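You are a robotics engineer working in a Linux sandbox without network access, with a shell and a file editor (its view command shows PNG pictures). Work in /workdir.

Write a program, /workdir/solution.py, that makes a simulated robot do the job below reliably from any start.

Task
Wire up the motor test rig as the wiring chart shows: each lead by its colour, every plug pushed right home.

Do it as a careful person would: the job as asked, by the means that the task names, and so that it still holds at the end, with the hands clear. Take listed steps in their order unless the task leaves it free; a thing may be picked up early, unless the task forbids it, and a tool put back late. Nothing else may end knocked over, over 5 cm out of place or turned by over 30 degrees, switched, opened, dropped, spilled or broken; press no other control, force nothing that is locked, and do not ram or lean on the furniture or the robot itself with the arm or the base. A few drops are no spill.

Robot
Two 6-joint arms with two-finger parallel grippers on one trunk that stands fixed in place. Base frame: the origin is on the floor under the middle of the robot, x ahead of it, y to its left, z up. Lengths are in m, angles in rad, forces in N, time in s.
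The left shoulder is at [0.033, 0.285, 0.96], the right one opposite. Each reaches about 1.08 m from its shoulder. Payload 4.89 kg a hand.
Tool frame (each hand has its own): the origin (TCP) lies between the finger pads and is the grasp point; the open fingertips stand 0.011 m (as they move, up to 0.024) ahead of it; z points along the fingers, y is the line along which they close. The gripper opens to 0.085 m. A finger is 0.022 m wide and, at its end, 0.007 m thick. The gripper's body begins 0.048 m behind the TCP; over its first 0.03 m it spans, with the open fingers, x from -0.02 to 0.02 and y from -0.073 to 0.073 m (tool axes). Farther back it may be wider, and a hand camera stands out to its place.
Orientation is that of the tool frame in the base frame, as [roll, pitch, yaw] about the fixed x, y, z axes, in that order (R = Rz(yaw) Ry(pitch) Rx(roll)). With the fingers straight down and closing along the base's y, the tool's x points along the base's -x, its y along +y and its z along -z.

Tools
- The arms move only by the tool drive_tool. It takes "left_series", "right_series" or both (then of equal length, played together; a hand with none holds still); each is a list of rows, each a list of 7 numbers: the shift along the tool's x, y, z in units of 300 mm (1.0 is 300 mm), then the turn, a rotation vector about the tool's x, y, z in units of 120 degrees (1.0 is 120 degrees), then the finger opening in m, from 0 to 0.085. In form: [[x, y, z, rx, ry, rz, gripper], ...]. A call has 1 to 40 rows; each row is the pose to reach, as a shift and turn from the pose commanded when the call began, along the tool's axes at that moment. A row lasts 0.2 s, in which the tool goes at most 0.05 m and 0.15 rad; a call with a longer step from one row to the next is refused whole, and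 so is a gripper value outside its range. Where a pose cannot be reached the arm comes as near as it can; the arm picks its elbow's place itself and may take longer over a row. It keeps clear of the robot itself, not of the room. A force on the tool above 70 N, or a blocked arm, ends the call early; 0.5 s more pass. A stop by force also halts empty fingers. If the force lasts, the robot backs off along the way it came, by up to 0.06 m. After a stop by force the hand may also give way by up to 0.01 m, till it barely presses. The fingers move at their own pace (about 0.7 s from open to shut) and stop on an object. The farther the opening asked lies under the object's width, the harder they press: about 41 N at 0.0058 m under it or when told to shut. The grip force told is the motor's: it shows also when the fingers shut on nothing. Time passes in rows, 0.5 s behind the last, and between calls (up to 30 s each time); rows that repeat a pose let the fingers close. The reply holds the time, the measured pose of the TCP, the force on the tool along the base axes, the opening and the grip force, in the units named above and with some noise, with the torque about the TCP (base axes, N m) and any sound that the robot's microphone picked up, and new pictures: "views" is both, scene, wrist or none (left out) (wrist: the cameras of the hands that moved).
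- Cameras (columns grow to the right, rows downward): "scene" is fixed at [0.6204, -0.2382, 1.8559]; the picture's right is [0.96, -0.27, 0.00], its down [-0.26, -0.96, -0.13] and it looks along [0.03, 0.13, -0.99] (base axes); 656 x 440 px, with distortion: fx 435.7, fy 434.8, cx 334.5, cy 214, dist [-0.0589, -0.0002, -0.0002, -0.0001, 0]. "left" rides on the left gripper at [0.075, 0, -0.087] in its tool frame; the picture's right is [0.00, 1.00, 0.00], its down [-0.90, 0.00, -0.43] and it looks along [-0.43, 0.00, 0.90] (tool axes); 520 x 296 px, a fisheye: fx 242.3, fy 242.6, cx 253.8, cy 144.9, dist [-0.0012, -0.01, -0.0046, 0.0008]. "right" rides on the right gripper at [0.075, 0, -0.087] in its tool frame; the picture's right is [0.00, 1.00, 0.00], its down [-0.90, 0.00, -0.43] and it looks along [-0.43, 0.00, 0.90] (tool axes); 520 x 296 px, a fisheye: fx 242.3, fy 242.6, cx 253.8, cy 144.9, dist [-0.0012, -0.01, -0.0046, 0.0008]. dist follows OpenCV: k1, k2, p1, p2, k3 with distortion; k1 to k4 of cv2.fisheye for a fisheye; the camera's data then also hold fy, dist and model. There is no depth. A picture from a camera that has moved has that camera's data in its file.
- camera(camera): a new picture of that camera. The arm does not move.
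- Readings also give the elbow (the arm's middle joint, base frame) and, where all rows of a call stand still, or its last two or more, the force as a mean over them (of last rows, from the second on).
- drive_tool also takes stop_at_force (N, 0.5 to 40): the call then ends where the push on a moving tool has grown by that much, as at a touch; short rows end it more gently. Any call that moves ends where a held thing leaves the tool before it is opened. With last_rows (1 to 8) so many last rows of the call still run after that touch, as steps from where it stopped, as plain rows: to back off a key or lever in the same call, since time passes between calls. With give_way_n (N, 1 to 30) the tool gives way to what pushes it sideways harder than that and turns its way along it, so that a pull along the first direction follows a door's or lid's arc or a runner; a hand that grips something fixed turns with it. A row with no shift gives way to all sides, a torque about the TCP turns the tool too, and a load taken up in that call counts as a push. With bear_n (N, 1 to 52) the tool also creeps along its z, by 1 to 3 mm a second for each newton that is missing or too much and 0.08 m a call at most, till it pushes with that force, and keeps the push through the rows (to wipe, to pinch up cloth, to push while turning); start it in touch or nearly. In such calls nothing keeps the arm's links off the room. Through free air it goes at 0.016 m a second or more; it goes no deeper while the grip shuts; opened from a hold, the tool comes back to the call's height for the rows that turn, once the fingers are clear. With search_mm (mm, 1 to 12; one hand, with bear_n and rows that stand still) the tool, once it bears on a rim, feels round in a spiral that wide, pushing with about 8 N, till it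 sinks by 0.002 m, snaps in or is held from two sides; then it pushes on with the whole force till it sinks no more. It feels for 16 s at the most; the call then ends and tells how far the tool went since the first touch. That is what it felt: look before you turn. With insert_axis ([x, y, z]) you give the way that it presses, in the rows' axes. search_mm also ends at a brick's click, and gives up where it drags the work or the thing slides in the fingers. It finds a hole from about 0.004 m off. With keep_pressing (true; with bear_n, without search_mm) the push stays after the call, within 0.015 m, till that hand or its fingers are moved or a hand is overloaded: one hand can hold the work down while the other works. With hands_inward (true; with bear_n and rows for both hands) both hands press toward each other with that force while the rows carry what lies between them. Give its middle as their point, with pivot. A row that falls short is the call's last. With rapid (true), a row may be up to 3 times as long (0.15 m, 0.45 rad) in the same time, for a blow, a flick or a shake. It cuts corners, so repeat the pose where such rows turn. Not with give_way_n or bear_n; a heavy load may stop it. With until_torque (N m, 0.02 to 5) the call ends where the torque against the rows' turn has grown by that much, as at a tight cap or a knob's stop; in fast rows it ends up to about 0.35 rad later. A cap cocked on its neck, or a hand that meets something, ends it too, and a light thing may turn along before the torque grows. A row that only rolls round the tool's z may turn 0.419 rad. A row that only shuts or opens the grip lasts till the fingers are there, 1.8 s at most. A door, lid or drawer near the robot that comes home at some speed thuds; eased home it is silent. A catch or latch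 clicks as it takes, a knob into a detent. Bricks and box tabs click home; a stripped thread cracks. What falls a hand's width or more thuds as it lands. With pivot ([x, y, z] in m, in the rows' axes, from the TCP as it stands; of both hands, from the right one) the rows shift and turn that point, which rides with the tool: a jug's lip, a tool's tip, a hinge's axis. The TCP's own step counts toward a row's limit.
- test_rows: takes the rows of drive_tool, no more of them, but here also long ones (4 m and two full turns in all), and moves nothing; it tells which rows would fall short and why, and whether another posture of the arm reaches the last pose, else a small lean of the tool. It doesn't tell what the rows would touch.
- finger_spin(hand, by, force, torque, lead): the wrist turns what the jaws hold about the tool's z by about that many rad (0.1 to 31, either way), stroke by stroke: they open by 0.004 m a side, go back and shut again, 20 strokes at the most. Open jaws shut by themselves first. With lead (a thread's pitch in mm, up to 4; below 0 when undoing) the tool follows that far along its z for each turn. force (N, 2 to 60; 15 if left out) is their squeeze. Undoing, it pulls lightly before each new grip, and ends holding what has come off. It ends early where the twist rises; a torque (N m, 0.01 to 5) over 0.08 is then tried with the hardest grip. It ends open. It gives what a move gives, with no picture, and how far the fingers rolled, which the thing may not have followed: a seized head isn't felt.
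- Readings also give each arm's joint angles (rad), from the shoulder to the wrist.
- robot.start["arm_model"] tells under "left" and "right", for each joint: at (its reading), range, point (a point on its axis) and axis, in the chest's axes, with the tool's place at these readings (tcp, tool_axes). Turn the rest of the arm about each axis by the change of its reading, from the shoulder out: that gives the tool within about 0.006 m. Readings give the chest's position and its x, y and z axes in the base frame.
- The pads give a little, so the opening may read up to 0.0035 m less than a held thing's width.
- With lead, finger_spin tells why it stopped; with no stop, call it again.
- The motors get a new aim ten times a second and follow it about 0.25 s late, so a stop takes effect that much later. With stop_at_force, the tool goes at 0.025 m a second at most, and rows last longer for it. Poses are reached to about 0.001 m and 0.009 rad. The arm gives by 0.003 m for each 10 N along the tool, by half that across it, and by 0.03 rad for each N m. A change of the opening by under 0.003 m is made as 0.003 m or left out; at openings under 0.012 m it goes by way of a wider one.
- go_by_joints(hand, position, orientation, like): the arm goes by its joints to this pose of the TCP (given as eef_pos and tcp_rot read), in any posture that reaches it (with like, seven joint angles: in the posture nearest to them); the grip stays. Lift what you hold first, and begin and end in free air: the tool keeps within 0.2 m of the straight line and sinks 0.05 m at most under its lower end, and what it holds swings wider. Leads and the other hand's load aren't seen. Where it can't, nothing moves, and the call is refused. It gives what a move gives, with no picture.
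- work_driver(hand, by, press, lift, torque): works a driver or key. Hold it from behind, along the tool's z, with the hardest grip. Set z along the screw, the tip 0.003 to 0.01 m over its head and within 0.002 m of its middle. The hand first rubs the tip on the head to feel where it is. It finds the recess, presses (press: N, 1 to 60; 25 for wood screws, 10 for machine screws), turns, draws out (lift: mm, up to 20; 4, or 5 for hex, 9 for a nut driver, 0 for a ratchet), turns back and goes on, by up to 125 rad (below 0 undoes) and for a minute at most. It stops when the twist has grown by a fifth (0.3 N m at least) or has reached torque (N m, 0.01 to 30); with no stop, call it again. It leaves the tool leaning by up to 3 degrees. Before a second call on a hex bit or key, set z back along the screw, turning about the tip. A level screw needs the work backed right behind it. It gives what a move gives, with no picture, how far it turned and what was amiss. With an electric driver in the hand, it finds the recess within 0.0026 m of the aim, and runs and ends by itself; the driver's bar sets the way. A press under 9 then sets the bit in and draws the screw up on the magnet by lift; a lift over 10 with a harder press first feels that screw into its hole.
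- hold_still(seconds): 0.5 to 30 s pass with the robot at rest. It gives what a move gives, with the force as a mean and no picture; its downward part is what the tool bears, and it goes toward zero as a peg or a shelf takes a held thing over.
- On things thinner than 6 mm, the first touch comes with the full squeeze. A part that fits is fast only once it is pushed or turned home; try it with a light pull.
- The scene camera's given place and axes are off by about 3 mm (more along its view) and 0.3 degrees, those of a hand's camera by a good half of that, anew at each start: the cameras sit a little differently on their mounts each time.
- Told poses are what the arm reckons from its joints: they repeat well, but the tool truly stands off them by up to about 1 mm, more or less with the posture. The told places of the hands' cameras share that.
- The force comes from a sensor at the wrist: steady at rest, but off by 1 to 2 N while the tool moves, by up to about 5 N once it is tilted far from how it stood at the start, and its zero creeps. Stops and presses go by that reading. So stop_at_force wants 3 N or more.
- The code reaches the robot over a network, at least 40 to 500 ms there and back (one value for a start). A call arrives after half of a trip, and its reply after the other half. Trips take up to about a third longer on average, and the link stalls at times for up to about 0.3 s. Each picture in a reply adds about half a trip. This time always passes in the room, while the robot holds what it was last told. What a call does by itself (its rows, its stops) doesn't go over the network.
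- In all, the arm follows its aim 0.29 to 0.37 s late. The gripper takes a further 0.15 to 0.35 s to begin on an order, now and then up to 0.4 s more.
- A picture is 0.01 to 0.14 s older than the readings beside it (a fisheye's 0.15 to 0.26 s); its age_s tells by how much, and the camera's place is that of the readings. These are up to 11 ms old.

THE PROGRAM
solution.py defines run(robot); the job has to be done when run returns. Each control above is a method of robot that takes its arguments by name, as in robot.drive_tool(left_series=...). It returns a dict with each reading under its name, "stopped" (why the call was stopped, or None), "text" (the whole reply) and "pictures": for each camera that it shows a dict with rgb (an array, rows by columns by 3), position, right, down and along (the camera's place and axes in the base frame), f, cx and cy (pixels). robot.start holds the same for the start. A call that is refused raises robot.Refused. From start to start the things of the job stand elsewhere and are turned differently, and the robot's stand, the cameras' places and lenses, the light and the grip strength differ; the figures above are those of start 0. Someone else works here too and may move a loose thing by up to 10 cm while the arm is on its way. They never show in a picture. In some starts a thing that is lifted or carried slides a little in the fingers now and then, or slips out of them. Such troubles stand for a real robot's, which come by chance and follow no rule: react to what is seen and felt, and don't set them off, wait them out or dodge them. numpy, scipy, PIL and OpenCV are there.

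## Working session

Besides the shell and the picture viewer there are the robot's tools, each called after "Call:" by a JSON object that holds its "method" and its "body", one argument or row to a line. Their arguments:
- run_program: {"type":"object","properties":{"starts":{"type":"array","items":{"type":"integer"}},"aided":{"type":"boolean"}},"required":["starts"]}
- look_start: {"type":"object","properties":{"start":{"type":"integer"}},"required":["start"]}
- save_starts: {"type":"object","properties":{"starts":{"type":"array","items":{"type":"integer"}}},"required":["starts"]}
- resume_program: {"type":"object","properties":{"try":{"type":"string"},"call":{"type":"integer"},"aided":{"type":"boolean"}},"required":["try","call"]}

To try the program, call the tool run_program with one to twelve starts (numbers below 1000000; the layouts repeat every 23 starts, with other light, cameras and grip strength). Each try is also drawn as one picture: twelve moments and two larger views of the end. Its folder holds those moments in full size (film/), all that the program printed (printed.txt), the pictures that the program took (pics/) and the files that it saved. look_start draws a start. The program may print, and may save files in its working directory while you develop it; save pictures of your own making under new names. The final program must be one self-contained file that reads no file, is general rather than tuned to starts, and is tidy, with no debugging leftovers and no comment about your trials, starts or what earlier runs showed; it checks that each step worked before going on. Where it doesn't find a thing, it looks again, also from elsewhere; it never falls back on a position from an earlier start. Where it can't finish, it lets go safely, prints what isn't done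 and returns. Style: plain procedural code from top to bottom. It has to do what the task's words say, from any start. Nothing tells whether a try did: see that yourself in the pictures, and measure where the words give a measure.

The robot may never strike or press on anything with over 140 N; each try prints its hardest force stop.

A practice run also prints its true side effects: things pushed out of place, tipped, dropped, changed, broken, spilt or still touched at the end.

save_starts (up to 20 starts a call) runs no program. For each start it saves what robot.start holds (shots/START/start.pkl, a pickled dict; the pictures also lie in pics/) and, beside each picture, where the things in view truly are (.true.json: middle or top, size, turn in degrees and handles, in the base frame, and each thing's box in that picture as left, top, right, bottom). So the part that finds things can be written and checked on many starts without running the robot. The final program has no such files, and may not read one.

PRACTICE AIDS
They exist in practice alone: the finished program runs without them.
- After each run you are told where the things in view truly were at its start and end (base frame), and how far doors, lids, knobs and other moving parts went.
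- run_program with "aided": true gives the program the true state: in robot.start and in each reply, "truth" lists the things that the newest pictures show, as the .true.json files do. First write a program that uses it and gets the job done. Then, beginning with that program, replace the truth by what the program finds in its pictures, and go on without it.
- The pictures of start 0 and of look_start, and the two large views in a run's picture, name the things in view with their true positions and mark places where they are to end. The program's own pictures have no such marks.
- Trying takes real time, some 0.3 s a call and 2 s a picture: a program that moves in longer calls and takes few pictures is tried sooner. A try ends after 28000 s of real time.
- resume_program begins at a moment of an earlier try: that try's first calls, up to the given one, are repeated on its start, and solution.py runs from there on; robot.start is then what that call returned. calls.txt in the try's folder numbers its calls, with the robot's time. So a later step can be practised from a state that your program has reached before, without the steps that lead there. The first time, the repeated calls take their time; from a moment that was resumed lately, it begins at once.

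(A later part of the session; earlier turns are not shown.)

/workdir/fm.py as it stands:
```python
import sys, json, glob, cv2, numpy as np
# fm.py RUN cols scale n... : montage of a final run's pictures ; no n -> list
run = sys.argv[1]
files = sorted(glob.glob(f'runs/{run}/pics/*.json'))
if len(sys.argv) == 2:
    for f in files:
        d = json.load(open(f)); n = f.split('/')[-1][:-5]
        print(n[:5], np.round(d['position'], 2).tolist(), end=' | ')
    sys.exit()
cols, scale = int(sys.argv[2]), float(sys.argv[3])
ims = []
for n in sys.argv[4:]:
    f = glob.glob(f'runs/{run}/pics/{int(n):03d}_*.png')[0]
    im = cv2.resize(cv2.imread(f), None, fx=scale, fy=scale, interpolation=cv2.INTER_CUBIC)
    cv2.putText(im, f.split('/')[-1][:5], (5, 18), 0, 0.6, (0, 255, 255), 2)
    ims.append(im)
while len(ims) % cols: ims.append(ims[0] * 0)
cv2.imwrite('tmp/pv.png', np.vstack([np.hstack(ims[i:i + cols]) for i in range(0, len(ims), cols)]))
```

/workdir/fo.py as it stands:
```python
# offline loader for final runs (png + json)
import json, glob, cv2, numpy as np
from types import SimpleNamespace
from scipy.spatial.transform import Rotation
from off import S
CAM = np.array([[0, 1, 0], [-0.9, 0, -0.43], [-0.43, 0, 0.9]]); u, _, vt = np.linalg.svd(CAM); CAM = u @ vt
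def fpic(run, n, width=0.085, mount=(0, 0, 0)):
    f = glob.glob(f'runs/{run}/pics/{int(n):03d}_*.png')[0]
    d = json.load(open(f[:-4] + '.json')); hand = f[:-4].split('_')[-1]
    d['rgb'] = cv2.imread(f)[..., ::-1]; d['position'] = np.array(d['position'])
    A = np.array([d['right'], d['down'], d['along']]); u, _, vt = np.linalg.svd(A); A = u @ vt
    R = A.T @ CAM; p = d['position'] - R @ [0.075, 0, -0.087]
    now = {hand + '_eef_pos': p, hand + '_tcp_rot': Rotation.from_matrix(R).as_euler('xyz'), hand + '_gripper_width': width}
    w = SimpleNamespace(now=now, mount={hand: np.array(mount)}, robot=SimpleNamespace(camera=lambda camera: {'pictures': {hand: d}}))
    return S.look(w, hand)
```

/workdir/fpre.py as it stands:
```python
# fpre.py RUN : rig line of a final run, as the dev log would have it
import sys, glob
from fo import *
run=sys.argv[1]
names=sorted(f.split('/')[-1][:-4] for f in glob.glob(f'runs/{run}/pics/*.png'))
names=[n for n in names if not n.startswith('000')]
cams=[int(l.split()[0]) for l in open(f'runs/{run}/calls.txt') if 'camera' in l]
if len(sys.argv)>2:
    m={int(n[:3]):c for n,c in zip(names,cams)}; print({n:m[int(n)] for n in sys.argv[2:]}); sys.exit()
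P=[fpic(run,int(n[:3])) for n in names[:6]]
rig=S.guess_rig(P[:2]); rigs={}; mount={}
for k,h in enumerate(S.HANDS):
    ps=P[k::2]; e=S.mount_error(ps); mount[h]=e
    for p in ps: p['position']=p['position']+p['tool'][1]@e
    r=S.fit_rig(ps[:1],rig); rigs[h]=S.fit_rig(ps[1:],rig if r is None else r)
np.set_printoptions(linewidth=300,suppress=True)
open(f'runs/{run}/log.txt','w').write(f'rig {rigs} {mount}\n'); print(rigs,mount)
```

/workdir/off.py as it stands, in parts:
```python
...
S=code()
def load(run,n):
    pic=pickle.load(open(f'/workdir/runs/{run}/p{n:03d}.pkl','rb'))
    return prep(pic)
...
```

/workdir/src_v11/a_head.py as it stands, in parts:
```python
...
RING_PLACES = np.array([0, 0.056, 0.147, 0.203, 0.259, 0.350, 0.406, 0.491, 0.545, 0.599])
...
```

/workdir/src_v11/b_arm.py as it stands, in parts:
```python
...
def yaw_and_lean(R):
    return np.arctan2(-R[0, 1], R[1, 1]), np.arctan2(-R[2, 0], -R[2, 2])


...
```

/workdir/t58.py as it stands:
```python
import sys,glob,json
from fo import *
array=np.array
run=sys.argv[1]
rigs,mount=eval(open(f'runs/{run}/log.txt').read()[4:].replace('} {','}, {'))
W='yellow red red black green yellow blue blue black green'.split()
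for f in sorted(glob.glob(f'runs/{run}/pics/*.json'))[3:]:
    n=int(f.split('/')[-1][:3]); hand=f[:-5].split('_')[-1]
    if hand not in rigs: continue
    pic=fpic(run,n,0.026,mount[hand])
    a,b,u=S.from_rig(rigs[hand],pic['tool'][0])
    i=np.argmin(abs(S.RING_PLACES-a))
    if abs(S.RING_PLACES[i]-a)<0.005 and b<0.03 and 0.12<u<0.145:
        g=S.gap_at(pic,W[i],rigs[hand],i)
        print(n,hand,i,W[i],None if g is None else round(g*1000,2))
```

```bash
cd /workdir && cat > t61.py <<'E'
import sys,glob,json,numpy as np
from collections import Counter
from off import S
CAM = np.array([[0, 1, 0], [-0.9, 0, -0.43], [-0.43, 0, 0.9]]); u, _, vt = np.linalg.svd(CAM); CAM = u @ vt
for run in sorted(glob.glob('runs/04[12]_*')):
    P=[]
    for f in sorted(glob.glob(run+'/pics/*.json'))[3:]:
        d=json.load(open(f))
        if 'scene' in f: continue
        A=np.array([d['right'],d['down'],d['along']]); u,_,vt=np.linalg.svd(A); R=(u@vt).T@CAM
        P.append((int(f.split('/')[-1][:3]),np.array(d['position'])-R@[0.075,0,-0.087],S.yaw_and_lean(R)))
    y0=max(p[1] for n,p,_ in P if p[0]>0.82 and 0.85<p[2]<0.885 and p[1]<0.26)
    y0=min((0.148,0.198,0.248),key=lambda y:abs(y-y0))
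    ev=[]
    for n,p,(yaw,lean) in P:
        i=int(np.argmin(abs(y0-S.RING_PLACES-p[1]))); on=abs(y0-S.RING_PLACES[i]-p[1])<0.004 and abs(yaw)<0.03
        if on and 0.795<p[0]<0.82 and 0.80<p[2]<0.82: ev.append((n,f'F{i}'))
        elif on and p[0]>0.825 and 0.85<p[2]<0.885: ev.append((n,f'g{i}'))
        elif p[2]<0.78: ev.append((n,'d'))
    fr=Counter(e for n,e in ev if e[0]=='F')
    print(run[9:], 'downs',sum(e=='d' for n,e in ev),'fronts',sum(fr.values()),{k:[n for n,e in ev if e==k] for k,v in fr.items() if v>1}, ''.join(e if e!='d' else '.' for n,e in ev).replace('F',' F'))
E
python3 t61.py
```

```text
start3024 downs 10 fronts 10 {} . F3g3. F4g4. F6g6. F9g9. F8g8. F0g0. F5g5. F2g2. F1g1. F7g7g0g1g2g3g4g5g6g7g8g9
start3025 downs 10 fronts 10 {} . F9g9. F8g8. F5g5. F3g3. F0g0. F2g2. F1g1. F4g4. F6g6. F7g7g0g1g2g3g4g5g6g7g8g9
start3026 downs 10 fronts 10 {} . F3g3. F4g4. F6g6. F9g9. F8g8. F0g0. F5g5. F2g2. F1g1. F7g7g0g1g2g3g4g5g6g7g8g9
start3027 downs 10 fronts 10 {} . F9g9. F8g8. F4g4. F3g3. F0g0. F5g5. F2g2. F1g1. F6g6. F7g7g0g1g2g3g4g5g6g7g8g9
start3028 downs 10 fronts 10 {} . F3g3. F4g4. F6g6. F9g9. F8g8. F5g5. F2g2. F0g0. F1g1. F7g7g0g1g2g3g4g5g6g7g8g8g8g9g0g1g2g3g4g5g6g7g9
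start3029 downs 10 fronts 10 {} . F9g9. F8g8. F3g3. F4g4. F5g5. F2g2. F6g6. F0g0. F1g1. F7g7g0g0g1g2g3g4g5g6g7g8g9g1g2g3g4g5g6g7g8g9
start3030 downs 10 fronts 10 {} . F3g3. F4g4. F9g9. F8g8. F0g0. F5g5. F2g2. F1g1. F6g6. F7g7g0g1g2g3g4g5g6g7g8g9
start3031 downs 10 fronts 10 {} . F5g5. F3g3. F0g0. F4g4. F2g2. F9g9. F8g8. F1g1. F7g7. F6g6g0g1g2g3g4g5g6g7g8g9
start3032 downs 10 fronts 10 {} . F9g9. F8g8. F3g3. F0g0. F4g4. F5g5. F6g6. F1g1. F2g2. F7g7g0g1g2g3g4g5g5g6g7g8g9g0g1g2g3g4g6g7g8g9
start3033 downs 10 fronts 10 {} . F0g0. F2g2. F9g9. F8g8. F5g5. F1g1. F3g3. F4g4. F6g6. F7g7g0g1g2g3g4g5g6g7g8g9
start3034 downs 10 fronts 10 {} . F3g3. F4g4. F6g6. F7g7. F9g9. F8g8. F0g0. F5g5. F2g2. F1g1g0g1g2g3g3g3g4g5g6g7g8g8g9g0g1g2g4g5g6g7g9
start3035 downs 10 fronts 10 {} . F3g3. F4g4. F9g9. F8g8. F5g5. F2g2. F0g0. F1g1. F6g6. F7g7g0g1g2g3g4g5g6g7g8g9
start3036 downs 10 fronts 10 {} . F8g8. F5g5. F0g0. F2g2. F1g1. F3g3. F9g9. F4g4. F6g6. F7g7g0g1g2g3g4g5g6g7g8g9
start3037 downs 11 fronts 10 {} . F9g9. F8g8.. F5g5. F1g1. F0g0. F2g2. F4g4. F3g3. F6g6. F7g7g0g1g2g3g4g5g6g7g8g8g9g0g1g2g3g4g5g6g7g9
start3038 downs 11 fronts 10 {} . F9g9. F8g8. F5g5. F3g3. F0g0. F2g2. F1g1.. F4g4. F6g6. F7g7g0g1g2g3g4g5g6g7g8g9
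start3039 downs 11 fronts 11 {'F8': [106, 136]} . F3g3. F4g4. F9g9. F8. F8g8. F5g5. F2g2. F6g6. F1g1. F0g0. F7g7g0g1g2g3g4g5g6g7g8g9
start3040 downs 11 fronts 10 {} . F3g3. F4g4. F6g6. F7g7. F9g9.. F8g8. F0g0. F5g5. F2g2. F1g1g0g1g2g3g4g5g6g7g8g9
start3041 downs 10 fronts 10 {} . F9g9. F8g8. F5g5. F2g2. F0g0. F3g3. F1g1. F4g4. F7g7. F6g6g0g1g2g3g4g5g6g7g8g9
start3042 downs 10 fronts 10 {} . F9g9. F8g8. F5g5. F3g3. F0g0. F2g2. F1g1. F4g4. F6g6. F7g7g0g1g2g3g4g5g6g7g8g9
start3043 downs 11 fronts 10 {} . F0g0. F3g3. F4g4. F6g6. F9g9.. F8g8. F5g5. F2g2. F1g1. F7g7g0g1g2g3g4g5g6g7g8g9
start3044 downs 10 fronts 10 {} . F3g3. F4g4. F6g6. F9g9. F8g8. F0g0. F5g5. F2g2. F1g1. F7g7g0g1g2g3g4g5g6g7g8g8g9g0g1g2g3g4g5g6g7g9
start3045 downs 10 fronts 10 {} . F0g0. F3g3. F4g4. F9g9. F8g8. F5g5. F2g2. F1g1. F6g6. F7g7g0g1g2g3g4g5g6g7g8g9
start3046 downs 10 fronts 10 {} . F4g4. F6g6. F8g8. F9g9. F0g0. F3g3. F5g5. F2g2. F1g1. F7g7g0g1g2g3g4g5g6g7g8g9
```

```bash
cd /workdir && python3 fm.py 042_start3039 | tr '|' '\n' | awk '$1+0>=92 && $1+0<=145' | tr '\n' '|'; echo; python3 fpre.py 042_start3039 106 136; sed -n 82,112p runs/042_start3039/calls.txt | tr '\n' ';'
```

```text
 096_r [0.7, -0.06, 0.93] | 100_r [0.7, -0.06, 0.83] | 106_r [0.71, -0.3, 0.88] | 121_l [0.58, 0.25, 1.06] | 122_r [0.58, -0.35, 1.06] | 125_r [0.61, -0.15, 0.93] | 130_r [0.61, -0.16, 0.83] | 136_r [0.71, -0.3, 0.88] |
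{'106': 84, '136': 109}
82 168.7 s drive_tool;83 184.8 s drive_tool;84 185.0 s camera;85 189.7 s drive_tool;86 192.7 s drive_tool;87 194.4 s drive_tool;88 196.2 s drive_tool;89 200.3 s drive_tool;90 207.4 s drive_tool;91 209.2 s drive_tool;92 211.9 s drive_tool;93 213.8 s drive_tool;94 215.8 s drive_tool;95 218.3 s drive_tool;96 218.5 s camera;97 219.0 s camera;98 222.9 s drive_tool;99 224.5 s drive_tool;100 224.7 s camera;101 227.0 s drive_tool;102 229.7 s drive_tool;103 232.3 s drive_tool;104 232.5 s camera;105 234.6 s drive_tool;106 236.6 s drive_tool;107 239.5 s drive_tool;108 253.1 s drive_tool;109 253.3 s camera;110 257.2 s drive_tool;111 260.5 s drive_tool;112 263.2 s drive_tool;
```

```bash
cd /workdir && python3 fm.py 042_start3039 3 1.0 100 106 122 125 130 136
```

```text
(no output)
```

View /workdir/tmp/pv.png

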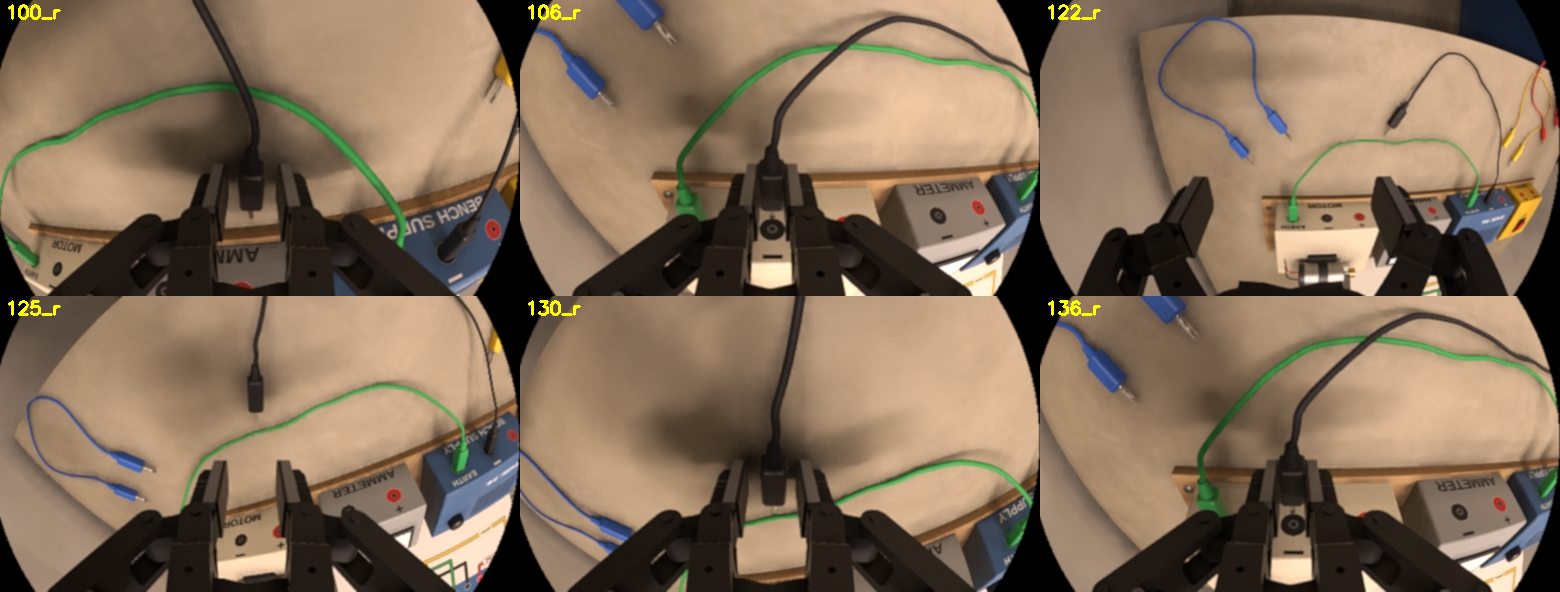

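```bash
cd /workdir && cat >> t61.py <<'E'
    ds=[k for k in range(len(ev)-1) if ev[k][1]=='d' and ev[k+1][1]=='d']
    for k in ds: print('    ',ev[k][0],ev[k+1][0],[(n,round(p[2],2)) for n,p,_ in P if ev[k][0]<=n<=ev[k+1][0]])
E
python3 t61.py | grep -B1 "^    " | cut -c1-260
```

```text
start3037 downs 11 fronts 10 {} . F9g9. F8g8.. F5g5. F1g1. F0g0. F2g2. F4g4. F3g3. F6g6. F7g7g0g1g2g3g4g5g6g7g8g8g9g0g1g2g3g4g5g6g7g9
     79 110 [(79, np.float64(0.77)), (86, np.float64(0.87)), (102, np.float64(0.98)), (103, np.float64(0.98)), (106, np.float64(0.87)), (110, np.float64(0.77))]
start3038 downs 11 fronts 10 {} . F9g9. F8g8. F5g5. F3g3. F0g0. F2g2. F1g1.. F4g4. F6g6. F7g7g0g1g2g3g4g5g6g7g8g9
     189 218 [(189, np.float64(0.77)), (195, np.float64(0.87)), (211, np.float64(0.98)), (212, np.float64(0.98)), (215, np.float64(0.87)), (218, np.float64(0.77))]
--
start3040 downs 11 fronts 10 {} . F3g3. F4g4. F6g6. F7g7. F9g9.. F8g8. F0g0. F5g5. F2g2. F1g1g0g1g2g3g4g5g6g7g8g9
     146 161 [(146, np.float64(0.77)), (154, np.float64(0.98)), (155, np.float64(0.98)), (157, np.float64(0.87)), (161, np.float64(0.77))]
--
start3043 downs 11 fronts 10 {} . F0g0. F3g3. F4g4. F6g6. F9g9.. F8g8. F5g5. F2g2. F1g1. F7g7g0g1g2g3g4g5g6g7g8g9
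     166 194 [(166, np.float64(0.77)), (171, np.float64(0.86)), (186, np.float64(0.98)), (187, np.float64(0.98)), (190, np.float64(0.87)), (194, np.float64(0.77))]
```

```bash
cd /workdir && python3 - <<'E'
import cv2,glob,numpy as np
rows=[]
for run,ns in (('042_start3037',(79,86,106,110)),('042_start3038',(189,195,215,218)),('042_start3040',(146,155,157,161)),('042_start3043',(166,171,190,194))):
    r=[]
    for n in ns:
        im=cv2.imread(glob.glob(f'runs/{run}/pics/{n:03d}_*.png')[0])[:,50:470]
        im=np.ascontiguousarray(im); cv2.putText(im,f'{run[-4:]} {n}',(5,18),0,0.6,(0,255,255),2); r.append(im)
    rows.append(np.hstack(r))
cv2.imwrite('tmp/pv.png',np.vstack(rows))
E
python3 fpre.py 042_start3040 146 154; grep -A9 "^$(python3 fpre.py 042_start3040 146 | tr -dc '0-9 ' | awk '{print $2}') " runs/042_start3040/calls.txt | tr '\n' ';'
```

```text
{'146': 115, '154': 122}
115 277.1 s camera;116 279.6 s drive_tool;117 281.7 s drive_tool;118 284.9 s drive_tool;119 287.0 s drive_tool;120 289.1 s drive_tool;121 292.5 s drive_tool;122 293.0 s camera;123 293.7 s camera;124 298.2 s drive_tool;
```

View /workdir/tmp/pv.png

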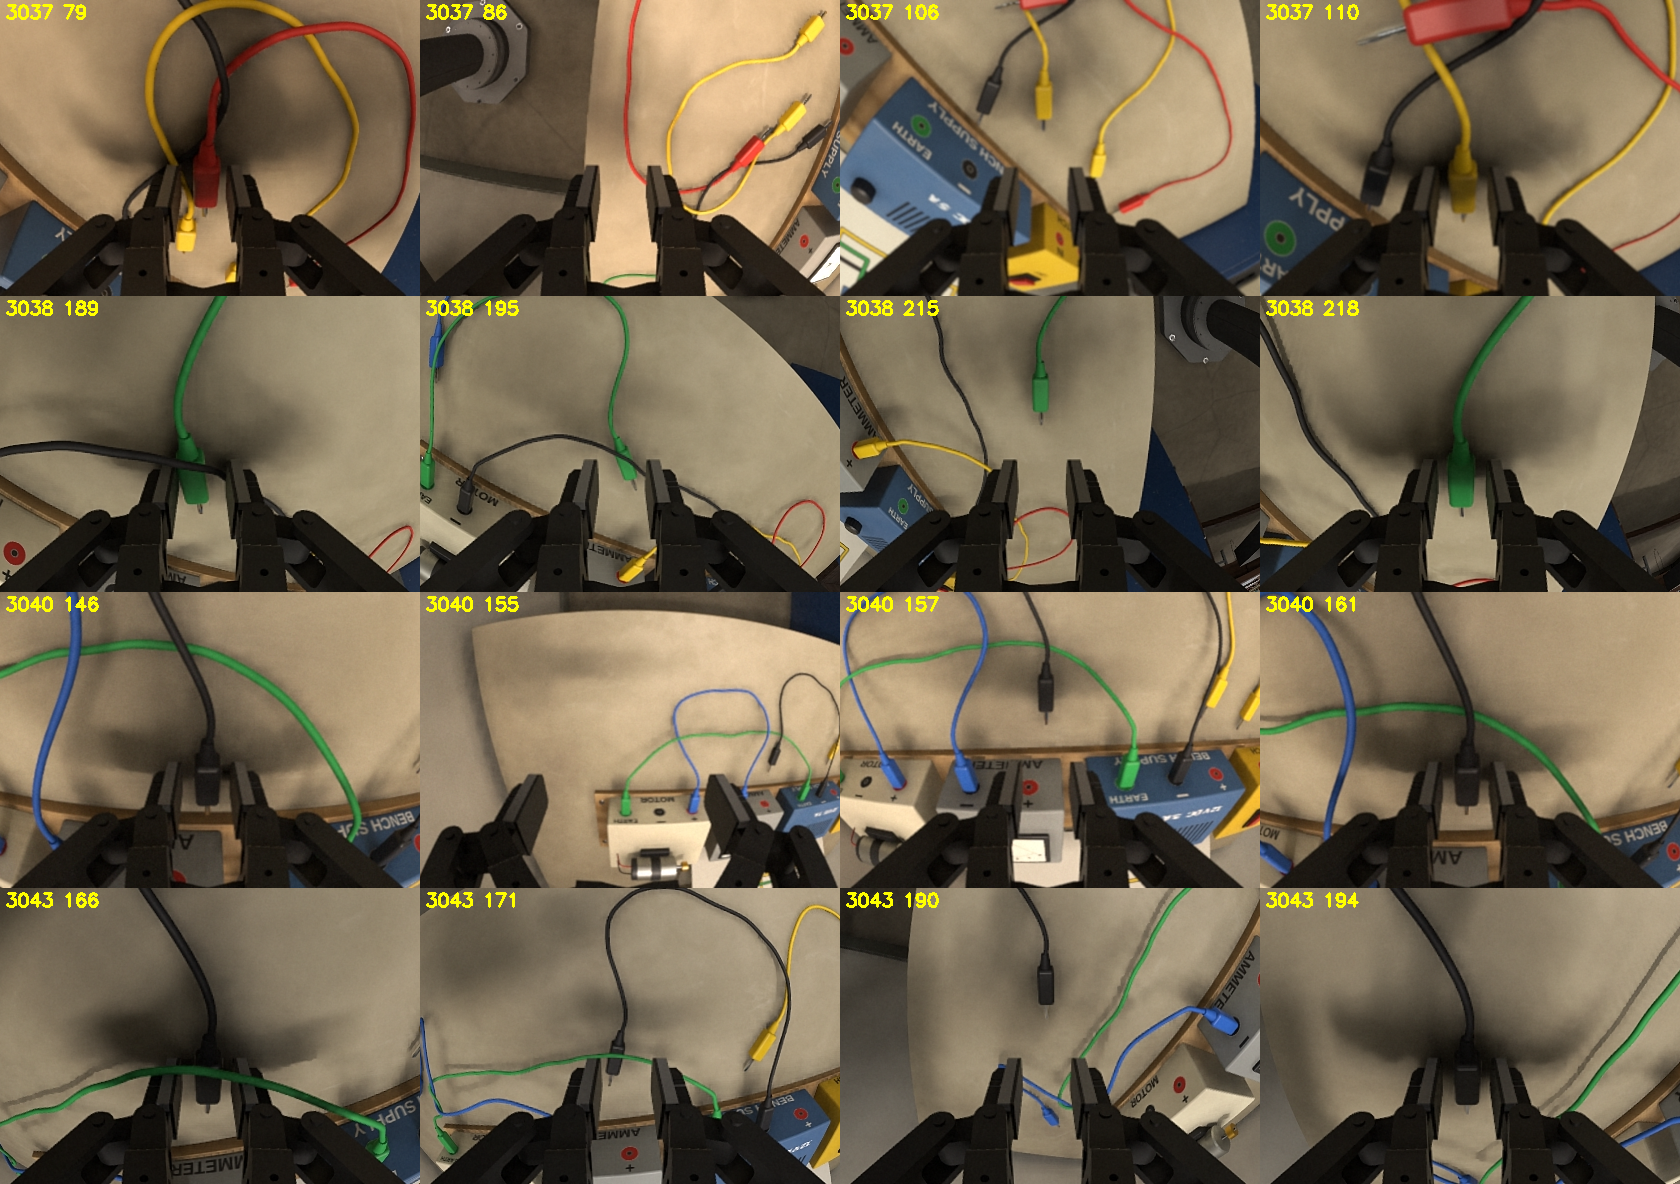

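```bash
cd /workdir && for x in "041_start3028 8" "041_start3029 0" "041_start3032 5" "041_start3034 [38]" "042_start3037 8" "042_start3044 8"; do set -- $x; python3 fpre.py $1 >/dev/null; echo -n "$1: "; python3 t58.py $1 | grep -E "^[0-9]+ [a-z]+ $2 " | awk '{printf "%s:%s(%s) ", $3,$5,$1}'; echo; done; cmp solution.py runs/042_start3046/solution.py && cmp solution.py runs/041_start3024/solution.py && echo same; grep -nE "note\(|report\(|truth|open\(|pickle|import os" solution.py; grep -n "#" solution.py | grep -v -- "-----"
```

```text
041_start3028: 8:-2.05(134) 8:None(262) 8:-1.42(264) 8:-1.55(274) 
041_start3029: 0:-0.39(203) 0:0.45(251) 0:0.02(262) 
041_start3032: 5:0.1(158) 5:1.12(281) 5:0.41(292) 
041_start3034: 3:-2.31(37) 8:-1.73(158) 3:None(259) 3:-0.72(261) 3:-2.38(271) 8:-1.15(286) 8:None(297) 
042_start3037: 8:-3.09(64) 8:-2.17(353) 8:-2.32(365) 
042_start3044: 8:-1.42(139) 8:-0.87(284) 8:-1.46(295) 
same
26:# The rig's make: its sockets from left to right.
31:# The bench, measured from the rig (along, back, up). A cabinet stands at its left end and a wall at its right.
36:# The leads' make. Hues are (log red/green, log green/blue) against the bench top.
41:# How much red, green and blue light the chart's inks take from the paper, in the order of COLOURS.
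53:# A plug's parts as the corners of convex solids, x along its pin.
64:# Points all over the gripper, ajar, in its tool frame: fingers and links, body, camera, connector.
1150:            # The hand gives way after a stop, and takes the plug back with it.
1315:        # Cords that the fingers have swept along would rise with them: draw back from these.
```

View /workdir/runs/042_start3043/film.png

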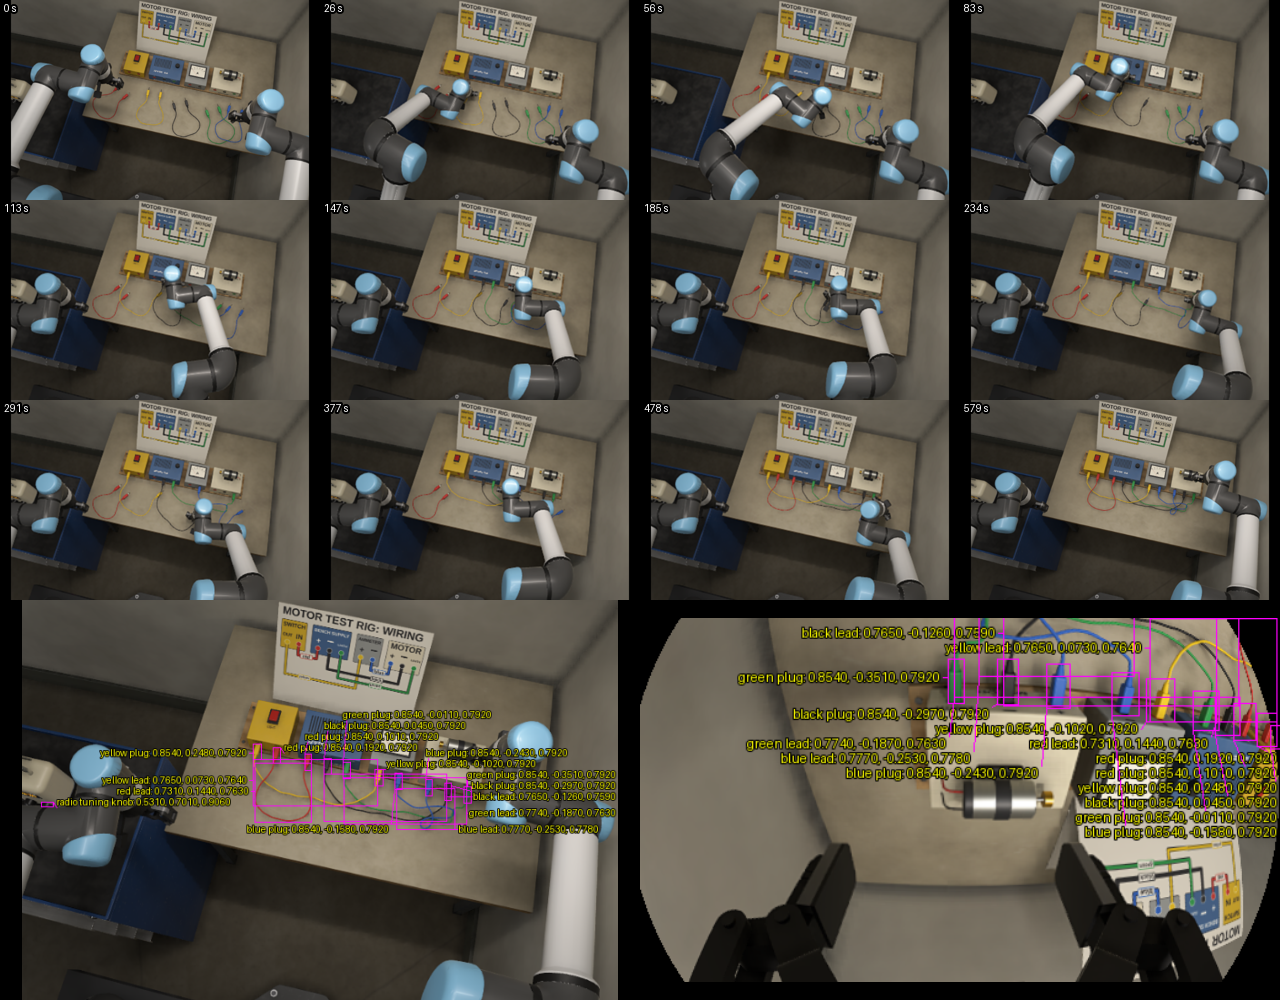

